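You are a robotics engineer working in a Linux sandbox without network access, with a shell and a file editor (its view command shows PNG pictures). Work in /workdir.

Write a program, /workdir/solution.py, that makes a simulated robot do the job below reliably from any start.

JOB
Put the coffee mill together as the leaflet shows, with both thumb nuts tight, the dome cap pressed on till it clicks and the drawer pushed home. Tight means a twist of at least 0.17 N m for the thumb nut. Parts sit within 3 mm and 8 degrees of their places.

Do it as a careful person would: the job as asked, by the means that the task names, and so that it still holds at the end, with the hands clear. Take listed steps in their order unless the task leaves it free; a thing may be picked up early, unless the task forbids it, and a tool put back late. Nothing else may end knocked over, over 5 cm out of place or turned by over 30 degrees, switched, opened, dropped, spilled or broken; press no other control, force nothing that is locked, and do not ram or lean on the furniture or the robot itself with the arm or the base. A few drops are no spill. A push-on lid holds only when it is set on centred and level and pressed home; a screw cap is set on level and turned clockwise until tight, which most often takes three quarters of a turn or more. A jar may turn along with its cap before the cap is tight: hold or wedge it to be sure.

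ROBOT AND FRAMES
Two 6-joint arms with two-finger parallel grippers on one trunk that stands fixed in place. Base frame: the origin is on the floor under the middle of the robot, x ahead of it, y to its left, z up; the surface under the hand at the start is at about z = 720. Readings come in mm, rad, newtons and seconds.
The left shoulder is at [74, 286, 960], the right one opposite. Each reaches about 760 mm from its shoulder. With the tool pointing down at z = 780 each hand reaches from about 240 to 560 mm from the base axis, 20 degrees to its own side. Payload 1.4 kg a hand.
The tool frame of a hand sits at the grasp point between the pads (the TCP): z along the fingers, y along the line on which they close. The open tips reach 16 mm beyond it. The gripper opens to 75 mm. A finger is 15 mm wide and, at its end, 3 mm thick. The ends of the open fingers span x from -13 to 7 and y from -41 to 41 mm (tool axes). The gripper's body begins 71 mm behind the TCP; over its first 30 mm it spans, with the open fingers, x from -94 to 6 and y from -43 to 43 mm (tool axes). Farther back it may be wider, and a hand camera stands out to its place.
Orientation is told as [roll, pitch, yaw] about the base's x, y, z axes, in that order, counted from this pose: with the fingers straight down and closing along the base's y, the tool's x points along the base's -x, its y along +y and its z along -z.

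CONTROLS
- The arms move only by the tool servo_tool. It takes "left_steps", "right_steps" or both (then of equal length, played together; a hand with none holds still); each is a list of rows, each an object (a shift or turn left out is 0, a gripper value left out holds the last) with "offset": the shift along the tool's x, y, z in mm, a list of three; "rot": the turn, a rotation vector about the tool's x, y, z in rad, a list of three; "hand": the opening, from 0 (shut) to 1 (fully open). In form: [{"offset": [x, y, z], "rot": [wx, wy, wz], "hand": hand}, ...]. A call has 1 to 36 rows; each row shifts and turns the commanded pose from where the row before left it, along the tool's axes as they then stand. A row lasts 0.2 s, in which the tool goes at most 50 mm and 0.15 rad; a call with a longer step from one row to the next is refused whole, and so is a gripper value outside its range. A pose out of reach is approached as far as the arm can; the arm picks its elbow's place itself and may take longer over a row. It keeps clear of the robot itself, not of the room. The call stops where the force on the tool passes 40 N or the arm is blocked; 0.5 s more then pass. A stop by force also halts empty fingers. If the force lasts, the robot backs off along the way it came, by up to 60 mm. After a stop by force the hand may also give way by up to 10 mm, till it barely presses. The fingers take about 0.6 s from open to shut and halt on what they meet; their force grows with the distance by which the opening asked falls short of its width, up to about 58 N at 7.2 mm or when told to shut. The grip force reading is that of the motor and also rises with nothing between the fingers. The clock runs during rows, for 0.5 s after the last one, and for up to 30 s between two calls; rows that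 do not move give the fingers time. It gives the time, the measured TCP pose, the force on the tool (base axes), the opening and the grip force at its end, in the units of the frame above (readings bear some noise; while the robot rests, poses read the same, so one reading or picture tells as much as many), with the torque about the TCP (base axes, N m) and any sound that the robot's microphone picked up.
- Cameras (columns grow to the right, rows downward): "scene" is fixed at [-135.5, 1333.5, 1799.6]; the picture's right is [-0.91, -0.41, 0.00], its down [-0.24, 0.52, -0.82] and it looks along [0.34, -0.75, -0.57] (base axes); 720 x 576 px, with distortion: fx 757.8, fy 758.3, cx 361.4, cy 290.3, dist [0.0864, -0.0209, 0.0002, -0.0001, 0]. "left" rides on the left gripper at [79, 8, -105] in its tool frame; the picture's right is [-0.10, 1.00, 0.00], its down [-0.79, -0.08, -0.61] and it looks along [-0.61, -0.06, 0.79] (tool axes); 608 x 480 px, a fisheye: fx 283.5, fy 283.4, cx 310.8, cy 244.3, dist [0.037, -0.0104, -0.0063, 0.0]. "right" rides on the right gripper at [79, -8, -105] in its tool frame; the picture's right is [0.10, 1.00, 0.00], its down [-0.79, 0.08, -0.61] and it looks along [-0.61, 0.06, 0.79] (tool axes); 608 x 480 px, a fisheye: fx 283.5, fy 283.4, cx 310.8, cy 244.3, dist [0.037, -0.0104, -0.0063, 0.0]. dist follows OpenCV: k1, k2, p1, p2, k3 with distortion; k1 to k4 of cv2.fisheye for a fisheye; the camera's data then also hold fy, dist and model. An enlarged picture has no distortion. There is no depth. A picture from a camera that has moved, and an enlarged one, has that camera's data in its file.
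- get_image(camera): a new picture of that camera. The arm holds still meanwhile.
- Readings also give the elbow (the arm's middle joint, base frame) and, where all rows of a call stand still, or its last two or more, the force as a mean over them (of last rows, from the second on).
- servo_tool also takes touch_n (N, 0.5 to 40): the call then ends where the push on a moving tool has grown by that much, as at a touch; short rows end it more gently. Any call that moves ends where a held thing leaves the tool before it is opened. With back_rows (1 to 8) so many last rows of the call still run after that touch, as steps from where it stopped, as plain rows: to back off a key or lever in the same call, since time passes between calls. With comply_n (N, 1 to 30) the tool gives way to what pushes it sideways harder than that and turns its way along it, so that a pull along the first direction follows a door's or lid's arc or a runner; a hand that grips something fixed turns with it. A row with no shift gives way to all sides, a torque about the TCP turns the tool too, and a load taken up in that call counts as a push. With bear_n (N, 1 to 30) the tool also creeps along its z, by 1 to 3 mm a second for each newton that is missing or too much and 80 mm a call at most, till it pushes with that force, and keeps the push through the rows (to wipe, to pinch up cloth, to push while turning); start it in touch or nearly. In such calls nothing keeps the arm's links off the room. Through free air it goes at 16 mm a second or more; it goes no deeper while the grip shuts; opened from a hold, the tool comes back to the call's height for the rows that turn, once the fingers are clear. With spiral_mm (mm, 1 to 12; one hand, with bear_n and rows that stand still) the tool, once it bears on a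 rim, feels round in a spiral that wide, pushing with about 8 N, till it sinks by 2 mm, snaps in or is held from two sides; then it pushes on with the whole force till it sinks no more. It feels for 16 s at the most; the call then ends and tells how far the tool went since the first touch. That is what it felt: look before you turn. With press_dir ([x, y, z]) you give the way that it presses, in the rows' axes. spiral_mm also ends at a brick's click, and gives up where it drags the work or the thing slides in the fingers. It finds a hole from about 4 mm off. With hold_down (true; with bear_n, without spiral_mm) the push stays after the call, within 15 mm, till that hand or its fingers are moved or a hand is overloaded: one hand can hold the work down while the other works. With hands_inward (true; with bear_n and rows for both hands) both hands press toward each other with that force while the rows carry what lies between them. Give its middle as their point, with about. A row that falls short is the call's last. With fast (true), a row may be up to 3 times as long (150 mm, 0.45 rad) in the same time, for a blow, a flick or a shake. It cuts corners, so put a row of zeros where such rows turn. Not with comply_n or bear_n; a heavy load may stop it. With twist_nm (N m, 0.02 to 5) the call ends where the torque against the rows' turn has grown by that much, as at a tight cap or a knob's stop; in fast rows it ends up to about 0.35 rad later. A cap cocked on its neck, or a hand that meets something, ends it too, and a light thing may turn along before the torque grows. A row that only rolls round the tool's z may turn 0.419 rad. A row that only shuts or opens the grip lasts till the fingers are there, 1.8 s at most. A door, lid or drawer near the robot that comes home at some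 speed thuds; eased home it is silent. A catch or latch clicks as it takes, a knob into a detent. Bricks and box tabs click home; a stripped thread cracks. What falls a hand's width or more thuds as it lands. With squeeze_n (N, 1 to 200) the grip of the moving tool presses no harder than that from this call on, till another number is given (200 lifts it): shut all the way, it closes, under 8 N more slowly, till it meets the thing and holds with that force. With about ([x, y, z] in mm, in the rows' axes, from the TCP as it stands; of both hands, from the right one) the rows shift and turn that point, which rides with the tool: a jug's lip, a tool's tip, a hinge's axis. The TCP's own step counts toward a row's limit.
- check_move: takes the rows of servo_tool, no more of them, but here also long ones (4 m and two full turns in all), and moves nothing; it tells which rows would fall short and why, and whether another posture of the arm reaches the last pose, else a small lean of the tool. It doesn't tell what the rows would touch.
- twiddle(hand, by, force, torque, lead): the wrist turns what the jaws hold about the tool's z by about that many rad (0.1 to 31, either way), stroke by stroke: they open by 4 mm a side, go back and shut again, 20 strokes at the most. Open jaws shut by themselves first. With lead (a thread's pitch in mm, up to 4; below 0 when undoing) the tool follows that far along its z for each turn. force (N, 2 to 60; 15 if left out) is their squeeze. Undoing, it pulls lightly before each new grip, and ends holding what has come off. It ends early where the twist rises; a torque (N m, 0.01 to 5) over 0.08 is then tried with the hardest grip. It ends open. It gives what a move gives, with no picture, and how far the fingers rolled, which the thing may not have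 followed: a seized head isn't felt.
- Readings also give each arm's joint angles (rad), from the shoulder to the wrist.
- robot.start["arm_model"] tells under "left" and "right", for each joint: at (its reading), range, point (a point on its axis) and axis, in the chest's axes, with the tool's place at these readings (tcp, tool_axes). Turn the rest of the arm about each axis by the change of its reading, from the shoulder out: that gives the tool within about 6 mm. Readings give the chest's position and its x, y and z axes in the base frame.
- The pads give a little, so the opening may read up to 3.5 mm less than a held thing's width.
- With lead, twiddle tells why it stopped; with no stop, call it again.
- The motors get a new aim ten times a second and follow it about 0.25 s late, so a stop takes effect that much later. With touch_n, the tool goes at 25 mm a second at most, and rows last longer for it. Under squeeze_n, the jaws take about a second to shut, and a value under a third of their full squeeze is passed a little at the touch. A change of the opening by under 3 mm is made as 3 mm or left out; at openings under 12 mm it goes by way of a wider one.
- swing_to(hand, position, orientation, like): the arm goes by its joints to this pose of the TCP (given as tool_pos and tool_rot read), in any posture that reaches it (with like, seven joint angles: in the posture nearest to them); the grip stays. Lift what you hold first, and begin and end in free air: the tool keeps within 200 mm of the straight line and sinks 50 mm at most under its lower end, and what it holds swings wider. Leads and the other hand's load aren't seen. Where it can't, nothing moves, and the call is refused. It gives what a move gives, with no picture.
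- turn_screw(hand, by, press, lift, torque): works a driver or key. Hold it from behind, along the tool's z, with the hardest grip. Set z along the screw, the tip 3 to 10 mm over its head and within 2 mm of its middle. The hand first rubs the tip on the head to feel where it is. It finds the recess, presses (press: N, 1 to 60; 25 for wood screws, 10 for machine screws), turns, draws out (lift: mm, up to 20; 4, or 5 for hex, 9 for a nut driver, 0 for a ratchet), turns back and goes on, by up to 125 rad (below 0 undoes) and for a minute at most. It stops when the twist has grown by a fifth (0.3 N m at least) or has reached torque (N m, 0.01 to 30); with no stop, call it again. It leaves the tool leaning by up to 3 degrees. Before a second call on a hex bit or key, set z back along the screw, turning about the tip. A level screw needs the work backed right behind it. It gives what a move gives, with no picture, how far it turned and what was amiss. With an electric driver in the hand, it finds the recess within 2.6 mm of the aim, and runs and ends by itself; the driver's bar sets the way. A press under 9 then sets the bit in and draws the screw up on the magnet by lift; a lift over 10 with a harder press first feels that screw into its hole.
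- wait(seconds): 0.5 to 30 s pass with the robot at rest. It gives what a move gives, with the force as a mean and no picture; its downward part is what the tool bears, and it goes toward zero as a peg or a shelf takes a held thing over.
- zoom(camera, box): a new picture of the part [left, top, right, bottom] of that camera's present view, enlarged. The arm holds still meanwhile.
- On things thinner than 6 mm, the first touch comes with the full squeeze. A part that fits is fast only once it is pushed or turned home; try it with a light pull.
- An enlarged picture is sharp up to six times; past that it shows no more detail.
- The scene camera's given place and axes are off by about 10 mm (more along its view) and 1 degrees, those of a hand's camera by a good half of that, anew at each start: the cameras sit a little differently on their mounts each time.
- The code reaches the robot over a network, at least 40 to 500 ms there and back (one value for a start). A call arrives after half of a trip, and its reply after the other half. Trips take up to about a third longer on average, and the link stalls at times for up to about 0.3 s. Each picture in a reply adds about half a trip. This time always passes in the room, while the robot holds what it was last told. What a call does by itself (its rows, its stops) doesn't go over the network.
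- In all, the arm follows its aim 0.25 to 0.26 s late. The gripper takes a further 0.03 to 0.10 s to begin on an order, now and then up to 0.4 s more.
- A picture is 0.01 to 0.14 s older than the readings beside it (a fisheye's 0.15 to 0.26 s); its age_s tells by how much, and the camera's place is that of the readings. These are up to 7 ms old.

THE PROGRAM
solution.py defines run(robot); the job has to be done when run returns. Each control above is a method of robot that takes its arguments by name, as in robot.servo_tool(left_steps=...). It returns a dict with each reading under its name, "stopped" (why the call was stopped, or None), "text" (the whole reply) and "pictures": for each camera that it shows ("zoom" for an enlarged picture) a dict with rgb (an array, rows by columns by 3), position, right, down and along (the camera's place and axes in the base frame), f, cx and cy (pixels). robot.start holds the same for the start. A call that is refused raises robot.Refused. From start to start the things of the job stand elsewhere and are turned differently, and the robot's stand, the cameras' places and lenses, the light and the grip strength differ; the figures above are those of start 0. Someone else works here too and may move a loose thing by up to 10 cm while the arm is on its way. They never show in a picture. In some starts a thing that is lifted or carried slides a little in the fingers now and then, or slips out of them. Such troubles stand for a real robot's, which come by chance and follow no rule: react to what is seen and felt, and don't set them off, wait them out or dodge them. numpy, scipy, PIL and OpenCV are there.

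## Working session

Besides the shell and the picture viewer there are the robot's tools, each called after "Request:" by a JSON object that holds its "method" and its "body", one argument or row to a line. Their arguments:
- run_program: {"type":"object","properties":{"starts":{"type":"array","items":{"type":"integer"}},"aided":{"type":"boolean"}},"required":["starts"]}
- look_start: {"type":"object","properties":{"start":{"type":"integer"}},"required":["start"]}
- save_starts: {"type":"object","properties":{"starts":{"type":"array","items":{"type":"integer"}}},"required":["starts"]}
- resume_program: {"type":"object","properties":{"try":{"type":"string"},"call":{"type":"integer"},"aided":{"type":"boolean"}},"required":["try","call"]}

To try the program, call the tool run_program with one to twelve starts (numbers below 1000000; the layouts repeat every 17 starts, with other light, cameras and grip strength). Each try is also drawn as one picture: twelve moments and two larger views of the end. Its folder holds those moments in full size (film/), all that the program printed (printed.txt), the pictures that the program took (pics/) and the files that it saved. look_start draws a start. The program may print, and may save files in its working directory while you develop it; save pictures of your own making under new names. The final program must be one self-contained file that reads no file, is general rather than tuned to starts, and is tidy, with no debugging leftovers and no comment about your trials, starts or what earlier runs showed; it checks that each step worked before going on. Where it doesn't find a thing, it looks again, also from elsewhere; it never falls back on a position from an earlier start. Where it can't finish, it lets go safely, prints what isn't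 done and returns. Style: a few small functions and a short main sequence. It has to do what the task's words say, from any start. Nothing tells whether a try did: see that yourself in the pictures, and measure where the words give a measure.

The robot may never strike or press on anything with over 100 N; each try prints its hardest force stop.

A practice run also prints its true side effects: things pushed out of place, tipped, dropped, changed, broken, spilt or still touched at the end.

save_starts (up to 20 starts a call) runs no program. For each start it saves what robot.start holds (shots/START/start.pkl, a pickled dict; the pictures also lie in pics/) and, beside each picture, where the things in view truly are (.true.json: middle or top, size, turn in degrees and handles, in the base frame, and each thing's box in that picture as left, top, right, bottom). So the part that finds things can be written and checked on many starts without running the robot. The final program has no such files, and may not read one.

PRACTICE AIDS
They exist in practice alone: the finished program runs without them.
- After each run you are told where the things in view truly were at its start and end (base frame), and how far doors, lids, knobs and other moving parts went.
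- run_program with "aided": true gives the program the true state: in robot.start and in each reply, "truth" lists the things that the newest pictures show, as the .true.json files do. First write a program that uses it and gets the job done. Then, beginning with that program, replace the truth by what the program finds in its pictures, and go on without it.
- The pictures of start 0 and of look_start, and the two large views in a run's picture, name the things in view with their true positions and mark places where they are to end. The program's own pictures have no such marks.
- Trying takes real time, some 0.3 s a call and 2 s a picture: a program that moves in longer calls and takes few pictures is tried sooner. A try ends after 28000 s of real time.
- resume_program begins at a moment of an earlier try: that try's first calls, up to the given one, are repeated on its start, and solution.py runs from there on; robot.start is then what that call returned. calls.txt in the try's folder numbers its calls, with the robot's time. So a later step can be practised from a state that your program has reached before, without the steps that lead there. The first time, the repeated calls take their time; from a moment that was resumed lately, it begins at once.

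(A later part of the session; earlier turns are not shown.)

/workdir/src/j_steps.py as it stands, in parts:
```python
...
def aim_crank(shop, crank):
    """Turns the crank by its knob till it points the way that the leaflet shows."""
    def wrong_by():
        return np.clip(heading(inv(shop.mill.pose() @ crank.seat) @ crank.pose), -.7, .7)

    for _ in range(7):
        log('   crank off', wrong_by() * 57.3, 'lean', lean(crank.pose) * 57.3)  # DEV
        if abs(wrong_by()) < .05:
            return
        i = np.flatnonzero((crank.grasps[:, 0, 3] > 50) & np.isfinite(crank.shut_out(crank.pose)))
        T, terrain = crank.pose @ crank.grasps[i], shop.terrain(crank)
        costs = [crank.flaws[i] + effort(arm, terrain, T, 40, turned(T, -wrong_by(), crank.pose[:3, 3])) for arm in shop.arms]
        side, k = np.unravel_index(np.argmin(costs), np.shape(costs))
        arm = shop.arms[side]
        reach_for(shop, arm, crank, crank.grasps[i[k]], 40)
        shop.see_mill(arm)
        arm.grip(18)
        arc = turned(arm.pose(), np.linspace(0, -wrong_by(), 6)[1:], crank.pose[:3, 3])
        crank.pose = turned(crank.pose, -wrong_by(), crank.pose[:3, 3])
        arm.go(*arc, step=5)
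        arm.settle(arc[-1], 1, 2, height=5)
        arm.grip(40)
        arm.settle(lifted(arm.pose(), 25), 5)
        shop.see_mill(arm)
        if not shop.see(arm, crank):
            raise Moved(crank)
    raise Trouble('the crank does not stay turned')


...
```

```bash
cd /workdir; awk '/PLAN hopper/{f=1} /CHECKPOINT 4hopper/{f=0} f' runs/031_start10/log.txt | grep -v "^|\|sink" | cut -c1-190 | head -40; echo; awk '/PLAN bush/{f=1} /CHECKPOINT 1bush/{f=0} f' runs/031_start8/log.txt | grep -v "^|\|sink\|line up\| mill 0" | cut -c1-150 | head -90
```

```text
PLAN hopper right cost 3.56 G [-4.6  1.2 58.1] tilt 29.99 w 22 place None
 d80 hopper 0.79 at [-51.3 165.2 -71.6] lean 1 yaw 91 moved [ 3.   0.4  2.7  0.5 -0.1 -0.1]
 d81 hopper 0.80 at [-52.1 164.7 -71.2] lean 1 yaw 91 moved [-0.8 -0.6  0.3 -0.2  0.1  0.1]
   off [ 0.7  0.9 -0.8  0.4 -0.1 -0.1]
   gap 20.8
 d82 hopper 0.76 at [-54.1 161.9 -50.3] lean 1 yaw 91 moved [ 0.5  0.  -0.4 -0.1 -0.1  0. ]
CHECKPOINT hopper_held 293 pics 96 t 404.7 cpu 81.82
   #294 right servo_tool F[-0.8  0.2 -1.6] M[-0.05, 0.01, -0.05] gap 0.0 :: stopped in row 1 (right hand): the held thing left the tool; the commanded pose is now the measured one
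PRINT Trying again: the hand met something.
 d83 scan left [-85.  191.1 128.8] t 416.0 cpu 82.2
 d84 spot [-55. 163.] r 92 -> hopper ERR 2 lean 0 true 0 cpu 84.51
PLAN hopper right cost 3.53 G [-4.6  1.2 58.1] tilt 29.99 w 22 place None
 d85 hopper 0.72 at [-55.3 162.9 -70.8] lean 1 yaw 90 moved [ 1.7  1.9  4.   0.8 -0.1 -0. ]
 d86 hopper 0.79 at [-56.1 162.1 -71.5] lean 1 yaw 91 moved [-0.7 -0.8 -0.7 -0.3  0.2  0.1]
   off [ 0.4  0.8 -0.3  0.2 -0.2  0.1]
   gap 20.8
 d87 hopper 0.76 at [-53.5 160.  -42.8] lean 1 yaw 90 moved [ 0.1 -0.8 -0.6  0.  -0.1 -0.2]
CHECKPOINT hopper_held 313 pics 101 t 437.6 cpu 85.83
 d88 mill 0.40 [ 3.4 -2.   0.9 -0.3 -0.1  1.3]
PRINT Trying again: the case is not where it was.
   slid 0.75 [ 7.2 -1.8 -0.4 -2.1 -8.8  1.2]
   set down [ -6.3 -12.4 -18.3 -23.5 -24.8] [ 2.3 -3.6  1.6 -0.5 -0.4 -0.3]
 d89 hopper 0.83 at [-168.  -457.8  -76.2] lean 1 yaw 9 moved [ 0.1 -0.4  0.9 -0.7  0.   0.4]
 d90 mill 0.76 [ 2.6  0.4 -0.8  0.5 -0.9  0.1]
PLAN hopper right cost 2.53 G [-4.6  1.2 58.1] tilt 29.99 w 22 place None
 d91 hopper 0.83 at [-168.9 -457.1  -76.6] lean 1 yaw 9 moved [ 0.4  0.3  0.4 -0.2 -0.  -0. ]
 d92 hopper 0.79 at [-169.7 -456.8  -77.5] lean 1 yaw 9 moved [-0.8  0.3 -0.9  0.1  0.3 -0. ]
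   off [ 0.2 -0.1  1.6 -0.3 -0.3  0.1]
   gap 20.8
 d93 hopper 0.78 at [-170.5 -455.6  -52. ] lean 1 yaw 9 moved [ 1.2 -0.5 -0.2 -0.3 -0.9 -0.3]
CHECKPOINT hopper_held 348 pics 108 t 491.0 cpu 88.93
 d94 mill 0.46 [ 4.  -0.9  1.1 -0.6  0.  -0. ]
 d95 hopper 0.77 at [-4.1 -0.3 90.7] lean 1 yaw 0 moved [-0.1 -0.   0.   0.2  0.   0.2]
 d96 mill 0.74 [ 3.8 -1.7  1.5 -0.3  0.5 -0.1]
   line up [-0.5  1.8  0.2 -0.3 -0.6  0.1]
 d97 mill 0.74 [ 3.4 -2.3  1.  -0.4  0.4 -0. ]
   line up [0.7 0.3 2.  0.1 0.  0.1]
 d98 mill 0.75 [ 1.7 -1.3  1.4  0.1 -0.  -0.3]
   line up [ 1.6 -0.1 -3.4 -0.5  0.3  0.3]
 d99 mill 0.75 [ 2.4 -1.4  1.8 -0.   0.1 -0.3]

PLAN bush right cost 13.22 G [ -0.  -11.8   7.2] tilt 83.99 w 16 place [-126.1 -317.4  -65.3]
 d16 bush 0.92 at [-158.4  -39.5  -76.7] lean 90 yaw 85 moved [-2.   1.7  2.3  3.6 -0.5  0.3]
 d17 bush 0.97 at [-159.2  -40.   -76.2] lean 90 yaw 88 moved [-0.8 -0.5  0.4  0.4 -0.2 -0.3]
   off [ 0.5 -0.1  0.3 -0.1  0.1  0.1]
   gap 14.6
 d18 bush 0.99 at [-161.1  -41.6  -53.6] lean 89 yaw 89 moved [ 0.7 -0.   0.3  0.3  0.3 -0. ]
   set down [-31.4 -37.7 -44.  -50.8 -53.4] [ 1.1 -0.5 -0.3 -0.3 -0.2 -0.1]
 d19 bush 0.92 at [-126.  -317.4  -64.2] lean 90 yaw 157 moved [-1.3  0.7  1.1 -0.3 -0.2 -0.2]
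PLAN drawer left cost 0.8 G [ 24.7 -40.4  33.2] tilt 17.99 w 3.6 place [-270.5  135.2  -85.3]
 d20 drawer 0.82 at [-134.1  348.4  -71.4] lean 8 yaw -152 moved [-2.8  1.9  2.1  2.1  0.2  0.5]
 d21 drawer 0.79 at [-134.5  347.9  -71. ] lean 8 yaw -152 moved [-0.4 -0.5  0.4  0.1 -0.2 -0.1]
   off [ 1.2 -0.1  1.  -0.2 -0.   0.1]
   gap 3.4
 d22 drawer 0.77 at [-134.6  349.4  -42.3] lean 8 yaw -151 moved [ 0.8 -0.5  0.  -0.2  0.1  0.3]
   set down [-30.2 -35.7 -41.7 -48.4 -50.8 -51.5] [ 2.5 -1.5 -0.8 -0.3 -0.3 -0.1]
 d23 drawer 0.80 at [-267.4  133.6  -83.8] lean 1 yaw 96 moved [ 0.9 -0.1  1.5 -0.7  0.1 -0.3]
PLAN drawer right cost 0.75 G [ 18.2 -40.4  33.3] tilt 23.99 w 3.6 place None
 d24 drawer 0.76 at [-266.5  137.2  -83.3] lean 1 yaw 96 moved [0.9 3.6 0.6 2.1 0.1 0.1]
 d25 drawer 0.81 at [-266.   136.3  -82.6] lean 1 yaw 96 moved [ 0.5 -1.   0.7 -0.3  0.3 -0.1]
   off [-1.4  1.4 -0.8  0.4 -0.2  0.4]
   gap 3.4
 d26 drawer 0.86 at [-267.9  133.8  -59.5] lean 1 yaw 96 moved [-0.8  0.2  1.6  0.1 -0.2  0.2]
CHECKPOINT drawer_held 103 pics 40 t 249.8 cpu 109.06
 d28 drawer 0.76 at [-168.3    2.3  -35.1] lean 2 yaw 1 moved [ 0.2  0.1 -0.2  0.2 -0.2  0.4]
   slide -104 2 [-102.2   -5.7    4.9    0.2    2.     6.4] [-0.6  0.4  0.8]
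   slide -96 0 [-96.4  -7.2   5.    0.    2.4   6. ] [-2.7 -0.3  0.7]
   slide -90 1 [-90.   -7.7   5.2  -0.2   2.5   6.1] [-3.1 -0.6  1.5]
   slide -90 2 [-88.  -11.6   4.1   0.    1.8   6.6] [0.4 2.1 1.6]
   slide -82 2 [-83.3  -6.4   5.3   0.1   2.5   3.1] [-2.6  0.2  1.5]
   slide -74 2 [-72.3  -0.9   3.6  -0.1   1.5  -0.2] [-1.9  0.1 -0.3]
   slide -66 0 [-65.5  -0.9   2.3  -0.4   0.8  -0.6] [-7.  -2.7  2.2]
   slide -58 2 [-61.1  -0.9   2.5  -0.5   1.2  -0.4] [-6.5 -1.3  3.5]
   slide -50 2 [-60.6  -1.    3.1  -0.    1.1   0.5] [-3.   2.1  7.1]
 d32 drawer 0.75 at [-112.5   -0.1  -70.4] lean 7 yaw -0 moved [ 1.4  0.5 -3.6 -0.9 -4.3 -0.1]
  miss [-60.1  -0.1  -3.6   0.1  -6.2  -0.2]
CHECKPOINT drawer_in 139 pics 46 t 291.4 cpu 110.17
 d34 drawer 0.85 at [-113.7    0.8  -70.5] lean 5 yaw -0 moved [-2.2  3.  -0.7  0.9  1.5  0.1]
   drawer out [-61.3   0.8  -3.7   0.2  -5.1  -0.4] [-1.4 -0.6  1.5]
 d36 drawer 0.84 at [-96.    1.  -65.7] lean 1 yaw 1 moved [ 0.1 -1.9  4.8 -0.2  5.3  0.8]
   drawer out [-43.6   1.    1.1   0.1   0.4   0.6] [-1.2  0.2  0.9]
 d38 drawer 0.87 at [-76.2   0.7 -65.9] lean 1 yaw 1 moved [ 0.1 -0.5 -0.3  0.1 -0.2  0.4]
   drawer out [-23.8   0.7   0.9   0.2   0.1   1. ] [-3.2 -1.1  1.1]
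 d40 drawer 0.91 at [-57.5   0.  -65.7] lean 0 yaw 2 moved [-0.4 -0.5  0.2 -0.3 -0.3  1.4]
   drawer out [-5.1  0.   1.1 -0.2 -0.2  2.4] [-3.4 -1.7  0.6]
 d42 drawer 0.86 at [-53.1   0.6 -65.3] lean 3 yaw 2 moved [ 0.  -0.6  0.1  2.  -0.8 -0.4]
   drawer out [-0.7  0.6  1.5  2.  -0.9  2. ] [-2.3 -0.5  4.6]
CHECKPOINT 0drawer 162 pics 56 t 317.9 cpu 112.12
PLAN bush right cost 3.98 G [-0.  -7.6 13.5] tilt 47.99 w 16 place None
 d43 bush 0.89 at [-127.5 -315.8  -63.8] lean 89 yaw 157 moved [-1.3  0.1 -0.9 -0.9  0.5 -0.1]
 d44 bush 0.93 at [-127.6 -314.8  -63.1] lean 89 yaw 158 moved [-0.2  1.1  0.7 -0.3 -1.   0.1]
   off [-0.1 -0.3  1.2  0.3  0.2 -0.1]
   gap 14.6
 d45 bush 0.98 at [-127.1 -314.8  -36.8] lean 89 yaw 157 moved [-0.   0.   0.2  0.1 -0.  -0.1]
CHECKPOINT bush_held 172 pics 59 t 339.9 cpu 116.67
 d47 bush 0.98 at [ 1.9  0.4 19.3] lean 1 yaw -90 moved [ 0.1  0.  -0.   0.  -0.1 -0. ]
 d50 bush 0.00 at [  0.3   0.4 -15.4] lean 1 yaw -90 moved [0. 0. 0. 0. 0. 0.]
 d51 bush 0.00 at [  0.3   0.4 -15.4] lean 1 yaw -90 moved [0. 0. 0. 0. 0. 0.]
PRINT Trying again: the bush has slipped.
   slid 0.98 [-0.2 -0.   0.1  0.   0.   0.9]
   set down [-36.  -42.4 -48.5 -55.  -56. ] [ 4.   2.   0.8  1.2 -1.2  0. ]
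 d52 bush 0.93 at [-118.7 -314.3  -65.2] lean 89 yaw 150 moved [ 0.2  1.4  1.2 -1.   0.4 -0. ]
PLAN bush right cost 3.92 G [-0.  -7.6 13.5] tilt 47.99 w 16 place None
 d53 bush 0.84 at [-118.2 -314.3  -65.9] lean 89 yaw 149 moved [ 0.6  0.1 -0.7  0.2  0.7 -0. ]
 d54 bush 0.94 at [-118.4 -314.7  -65.2] lean 89 yaw 151 moved [-0.3 -0.4  0.6 -0.4 -0.9  0.1]
   off [ 1.2  1.2  1.2 -0.  -0.  -0.2]
   gap 14.6
 d55 bush 0.99 at [-116.8 -315.   -38.9] lean 89 yaw 150 moved [ 0.5 -0.3  0.1  0.1 -0.  -0.1]
CHECKPOINT bush_held 211 pics 69 t 400.3 cpu 124.04
 d57 bush 0.99 at [ 1.   1.8 18.7] lean 0 yaw -90 moved [ 0.3 -0.  -0.1 -0.1 -0.1 -0.1]
   stuck [ 0.8  0.3 18.   0.2 -0.2  0. ]
   felt [-2.   0.2  9.8  0.1  0.8  0. ] [ 3.5  1.5 -0.4] bias [ 1.6 -2.8 -1.5]
 d61 bush 0.00 at [  0.3   0.  -13.5] lean 1 yaw -90 moved [0. 0. 0. 0. 0. 0.]
 d62 bush 0.00 at [  0.3   0.  -13.5] lean 1 yaw -90 moved [0. 0. 0. 0. 0. 0.]
PRINT Trying again: the bush has slipped.
   slid 0.98 [ 0.   0.   0.   0.1 -0.1 -0.3]
   set down [-34.5 -40.9 -47.5 -54.1 -55.6] [-0.3  3.   0.6  0.9 -0.3 -0.1]
 d63 bush 0.94 at [-127.5 -310.   -65.1] lean 89 yaw 154 moved [-0.9 -0.3  1.4 -0.9  0.6  0.2]
PLAN bush right cost 3.94 G [-0.  -7.6 13.5] tilt 47.99 w 16 place None
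 d64 bush 0.87 at [-127.  -309.7  -66.5] lean 89 yaw 159 moved [ 0.5  0.3 -1.4 -2.7 -4.8 -0.1]
 d65 bush 0.93 at [-127.4 -311.6  -66.2] lean 89 yaw 155 moved [-0.4 -1.9  0.3 -0.2 -1.  -0.1]
   off [ 0.5  1.7  1.5 -0.1 -0.   0.1]
 d66 bush 0.95 at [-127.6 -312.   -66.1] lean 89 yaw 155 moved [-0.3 -0.4  0.1 -0.4 -0.9  0. ]
   off [0.6 1.2 1.4 0.1 0.  0.1]
   gap 14.4
 d67 bush 0.99 at [-125.1 -312.7  -40.9] lean 89 yaw 154 moved [ 0.3  0.7  0.3 -0.1  0.   0.2]
CHECKPOINT bush_held 260 pics 81 t 478.5 cpu 133.31
 d69 bush 0.94 at [ 1.7 -0.6 20.2] lean 1 yaw -75 moved [ 0.4  0.2 -0.   0.1 -0.1  0.1]
 d72 bush 0.00 at [  0.3   0.5 -13.9] lean 0 yaw -75 moved [0. 0. 0. 0. 0. 0.]
 d73 bush 0.00 at [  0.3   0.5 -13.9] lean 0 yaw -75 moved [0. 0. 0. 0. 0. 0.]
PRINT Trying again: the bush has slipped.
```

```bash
cd /workdir; for s in 1 4 8 9 11 12 13 15 16; do echo "== $s"; grep "PLAN crank\|crank off\|PRINT.*crank\|CHECKPOINT 8crank" runs/031_start$s/log.txt | cut -c1-110 | tr '\n' ';' | sed 's/PLAN crank//g; s/PRINT Trying again://g; s/   crank off/ off/g; s/  */ /g' | cut -c1-700; echo; done; echo; awk '/PLAN cap/{f=1} f' runs/031_start4/log.txt | grep -v "^|" | cut -c1-130 | head -90
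```

```text
== 1
 right cost 4.07 G [74. -3.6 28.8] tilt 23.99 w 24 place None; off -6.79 lean 5.92; off -1.8 lean 9.31;CHECKPOINT 8crank 1051 pics 319 t 1781.3 cpu 174.32; off -0.91 lean 6.31;

== 4
 right cost 4.37 G [71.3 -6.4 27.4] tilt 29.99 w 24 place None; off -2.72 lean 5.5;CHECKPOINT 8crank 2632 pics 601 t 5603.7 cpu 271.03; off -2.65 lean 5.15;

== 8
 right cost 4.06 G [77.2 -4.2 28.1] tilt 23.99 w 24 place None; off -13.26 lean 5.84; off -1.5 lean 5.05;CHECKPOINT 8crank 1266 pics 332 t 2368.8 cpu 239.16; off -0.76 lean 4.47;

== 9
 right cost 4.07 G [77.2 -4.2 28.1] tilt 23.99 w 24 place None; off 7.83 lean 6.23; off -0.53 lean 7.07;CHECKPOINT 8crank 1015 pics 266 t 1798.2 cpu 129.83; off -1.0 lean 5.02;

== 11
 right cost 5.13 G [ 6.6 -0. 18.7] tilt 41.99 w 18 place None; right cost 8.99 G [ 0. 7.6 22. ] tilt 47.99 w 18 place [-119.7 -220.7 -72. ]; right cost 4.07 G [72. -3.6 28.8] tilt 23.99 w 24 place None; off -5.87 lean 6.11; off -0.57 lean 5.72;CHECKPOINT 8crank 859 pics 228 t 1548.2 cpu 163.22; off -0.95 lean 4.63;

== 12
 right cost 4.22 G [75.3 -1.3 28.7] tilt 17.99 w 24 place None; the crank has slipped.; right cost 4.07 G [79. -0. 28.1] tilt 23.99 w 24 place None; the crank has slipped.; right cost 5.41 G [ 4.7 -0. 17.1] tilt 17.99 w 18 place [ -91.2 -141.1 -73.3]; right cost 4.31 G [73. -6.6 27.4] tilt 29.99 w 24 place None; off -12.27 lean 4.81; off -0.85 lean 5.23;CHECKPOINT 8crank 1603 pics 395 t 3049.7 cpu 206.05; off 0.13 lean 4.68;

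== 13
 left cost 10.99 G [71.4 6. 32.3] tilt 35.99 w 24 place [-237.3 191.8 -85.3]; right cost 4.05 G [74.9 -3.3 28.8] tilt 23.99 w 24 place None; the crank has slipped.; right cost 4.04 G [75.7 -2.7 28.8] tilt 23.99 w 24 place None; the crank has slipped.; the crank is not where it was.; right cost 5.37 G [78. -5. 26.7] tilt 35.99 w 24 place None; the crank has slipped.; left cost 6.1 G [71.2 -6.9 26.7] tilt 35.99 w 24 place None; the crank is not where it was.;PRINT Not done: crank, cap.;

== 15
 right cost 5.18 G [78. -5. 26.7] tilt 35.99 w 24 place None; off -12.63 lean 5.84; off -1.98 lean 7.88;CHECKPOINT 8crank 854 pics 230 t 1784.8 cpu 116.91; off -1.41 lean 5.4;

== 16
 right cost 8.01 G [71. -7.3 25.9] tilt 41.99 w 24 place None; the crank has slipped.; left cost 5.51 G [-6.6 0. 18.7] tilt 41.99 w 18 place None; the crank does not go in.; left cost 6.37 G [-7.6 0. 18. ] tilt 47.99 w 18 place None; off 13.52 lean 5.05; off 0.21 lean 5.31;CHECKPOINT 8crank 1218 pics 304 t 2390.7 cpu 169.81;


PLAN cap right cost 4.3 G [-4.2  2.4 22.6] tilt 29.99 w 16 place None
 d593 cap 0.92 at [  -7.9 -260.9  -76.2] lean 1 yaw 7 moved [-6.  -3.8  3.8  0.   8.3 -3. ]
 d594 cap 0.87 at [  -8.6 -260.3  -76.2] lean 2 yaw 11 moved [-0.6  0.7  0.  -0.3  1.2  0.2]
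   off [ 0.6 -0.9  0.9  0.1 -1.  -0.2]
   gap 14.6
 d595 cap 0.88 at [ -12.8 -262.1  -51.9] lean 2 yaw 12 moved [-0.1  0.3  0.2  0.7 -0.4  1.5]
CHECKPOINT cap_held 2642 pics 604 t 5621.9 cpu 273.7
 d596 mill 0.72 [  3.2  -0.8   0.4   0.7  -0.3 -13.4]
 d597 cap 0.83 at [ 1.4 -0.6 93.1] lean 1 yaw 76 moved [ 0.2  0.4 -0.3  0.   1.   1.1]
 d598 spindle 0.71 at [-1.   1.3 -5.9] lean 1 yaw -5 moved [ 0.  -0.1 -0.1  0.6 -0.1 12.8]
 d599 mill 0.71 [  5.1  -2.8   0.4   0.5  -0.6 -12.9]
   line up [-0.3  1.   4.3  0.5 -0.2 -0.7]
 d600 mill 0.71 [  4.6  -3.1   0.1   0.4  -0.4 -13.2]
   line up [ 0.5  0.5  0.3  0.2 -0.2  0.1]
   sink [-0.4  0.1 12.5  0.1  0.1 -0. ] [4.  2.6 1.3]
   sink [-0.6  0.9 10.2  0.  -0.   0. ] [-1.9 -0.9  0.9]
   sink [ 0.   0.7  7.3  0.1 -0.1 -0. ] [3.2 2.  3. ]
   sink [ 0.5  0.7  6.8  0.2 -0.2  0. ] [1.3 2.  3.1]
   sink [ 1.   0.8  6.1  0.3 -0.2 -0. ] [-4.4 -2.5  2.7]
 d601 mill 0.71 [  4.6  -3.1  -1.    0.2  -0.3 -13. ]
 d602 cap 0.81 at [-0.2  0.8 82.4] lean 1 yaw 76 moved [-0.3 -0.3  0.2  0.5 -0.3  1.2]
 d603 spindle 0.31 at [-1.   1.4 -5.7] lean 1 yaw -6 moved [ 0.   0.   0.2 -0.   0.1 -0.7]
   stuck [ 0.7  0.2  7.4  1.1 -0.3  0. ]
   felt [ 0.2 -0.5  7.5  0.2  0.3 -0. ] [-1.1  0.4  1.7] bias [ 0.5 -3.2  3.5]
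   sink [-0.1  0.4  8.2  0.2  0.1  0. ] [-0.7 -0.9 -0.7]
   sink [ 0.3  1.1  7.9  0.3 -0.   0. ] [ 0.4 -0.2  1.4]
   sink [ 0.9  1.1  7.5  0.5 -0.2  0. ] [-0.9 -0.4  3.4]
 d604 mill 0.71 [  3.7  -2.1  -0.6   0.3  -0.3 -12.9]
 d605 cap 0.80 at [ 1.1  1.2 82.2] lean 1 yaw 76 moved [-0.  -0.   0.   0.1 -0.1  1.2]
 d606 spindle 0.35 at [-1.   1.4 -5.8] lean 1 yaw -6 moved [ 0.   0.   0.1 -0.   0.  -1.1]
   stuck [ 2.   0.5  7.2  0.5 -0.3 -0. ]
   felt [ 0.5  0.5  7.  -0.2 -0.1  0. ] [-7.  -4.9 -0.4] bias [ 0.1 -3.5  3.5]
   sink [ 1.5  0.6  8.1 -0.  -0.3  0. ] [1.8 0.1 1.4]
   sink [ 1.9  0.1  7.6  0.3 -0.5  0. ] [1.9 0.8 2.4]
   sink [ 1.4  0.9  7.5  0.4 -0.6 -0. ] [-3.4 -2.   2.9]
 d607 mill 0.71 [  3.5  -1.2  -0.5   0.4  -0.4 -12.8]
 d608 cap 0.81 at [ 1.   1.  82.4] lean 1 yaw 76 moved [-0.   0.   0.   0.1 -0.   1.1]
 d609 spindle 0.35 at [-1.   1.4 -5.8] lean 1 yaw -6 moved [ 0.   0.   0.1  0.   0.  -1. ]
   stuck [ 1.9  0.3  7.4  0.5 -0.5  0. ]
   felt [ 0.2 -0.2  7.2 -0.   0.1  0. ] [-5.  -3.6  1.4] bias [-0.  -3.3  3.5]
   sink [ 0.8  0.1  7.6  0.4 -0.1  0. ] [-3.7 -0.7 -1. ]
   sink [ 1.1  0.1  7.6  0.4 -0.2  0. ] [-0.2 -0.1  2.2]
   sink [ 1.3  0.6  7.7  0.5 -0.3  0. ] [3.2 1.6 4.1]
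 d610 mill 0.70 [  3.9  -1.3  -0.1   0.3  -0.4 -12.7]
 d611 cap 0.81 at [ 0.1  1.  82.4] lean 1 yaw 76 moved [-0.  -0.1  0.  -0.1 -0.1  1.2]
 d612 spindle 0.33 at [-1.   1.4 -5.8] lean 1 yaw -6 moved [ 0.   0.   0.1 -0.1  0.  -0.9]
   stuck [ 1.   0.3  7.4  0.6 -0.4  0. ]
   felt [ 0.3 -1.1  6.7  0.   0.1  0. ] [-2.  -2.7  0.5] bias [-0.1 -2.4  3.5]
   sink [ 1.2 -0.   7.4  0.  -0.3 -0. ] [3.9 1.  2.5]
   sink [ 1.9  0.5  7.   0.2 -0.5  0. ] [ 1.7 -0.4  0.9]
   sink [ 2.   1.3  5.2  0.5 -0.6 -0. ] [1.6 1.4 1.9]
 d613 mill 0.71 [  3.7  -1.5   0.4   0.5  -0.4 -13.1]
 d614 cap 0.81 at [ 1.1  2.6 79.5] lean 1 yaw 77 moved [-0.  -0.1 -0.1 -0.9  0.4  1.6]
 d615 spindle 0.00 at [-1.   1.3 -5.9] lean 1 yaw -35 moved [  0.    0.    0.    0.3   0.5 -30. ]
   stuck [ 2.   1.9  4.5 -0.7 -0.5 -0. ]
 d616 mill 0.72 [  4.   -1.4   1.5   0.6  -0.5 -13.1]
 d617 cap 0.82 at [ 0.8  2.3 78.4] lean 1 yaw 77 moved [-0.2 -0.1  0.1 -0.6  0.3  1.8]
 d618 spindle 0.00 at [-1.   1.3 -5.9] lean 1 yaw -35 moved [  0.    0.    0.    0.3   0.5 -30. ]
   entered [ 1.7  1.7  3.4 -1.4 -0.2 -0. ]
CHECKPOINT cap_on 2695 pics 620 t 5711.4 cpu 280.99
   press 14 [ 0.5  0.9 -1.6 -0.7  0.1 -0. ] [-5.6 -3.   2.1] 14.6
   #2698 right servo_tool F[1.6 0.8 2. ] M[-0.03, -0.08, -0.03] gap 14.6 :: heard: snap
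   press 20 [ 1.1  0.6 -1.7 -0.2  0.  -0. ] [1.6 0.8 2. ] 14.6
 d619 mill 0.71 [  3.7  -2.2  -0.5   0.4  -0.4 -12.9]
 d620 cap 0.81 at [-1.   2.1 74.8] lean 1 yaw 74 moved [-0.4 -1.5  0.1  0.6 -0.2 -0.8]
  miss [-0.1  1.5 -0.2  0.5 -0.1 -0. ]
CHECKPOINT cap_in 2703 pics 622 t 5724.1 cpu 281.68
CHECKPOINT 9cap 2703 pics 622 t 5724.1 cpu 281.7
 d621 mill 0.71 [  6.9  -0.6  -0.1   0.6  -0.4 -13.6]
 d622 crank 0.73 at [-1.5  1.9 65.3] lean 5 yaw -93 moved [ 0.1  0.4 -0.3 -1.1 -0.2  0.1]
  final crank [-0.6  1.2  1.3  4.4  1.4  2.4]
   crank off -2.65 lean 5.15
 d623 mill 0.71 [  3.7   1.2  -0.2   0.8  -0.2 -13.4]
 d624 drawer 0.81 at [-54.2  -3.6 -62.2] lean 0 yaw -0 moved [-0.9  0.9  1.8 -0.4  1.7 -0.2]
  final drawer [-1.8 -3.6  4.6 -0.6  0.4 -0.2]
 d625 mill 0.64 [  2.4  -1.7   0.9  -0.4   0.  -13.4]
 d626 drawer 0.80 at [-53.1   0.6 -64.5] lean 0 yaw -0 moved [ 2.1  3.8 -2.4  0.5 -0.6  0.1]
   drawer out [-0.7  0.6  2.3 -0.1 -0.  -0.1] [-0.2  0.5  0.9]
PRINT The coffee mill is put together.
END wall 12755.47 calls 2717 pics 628 t 5755.1 cpu 284.66
```

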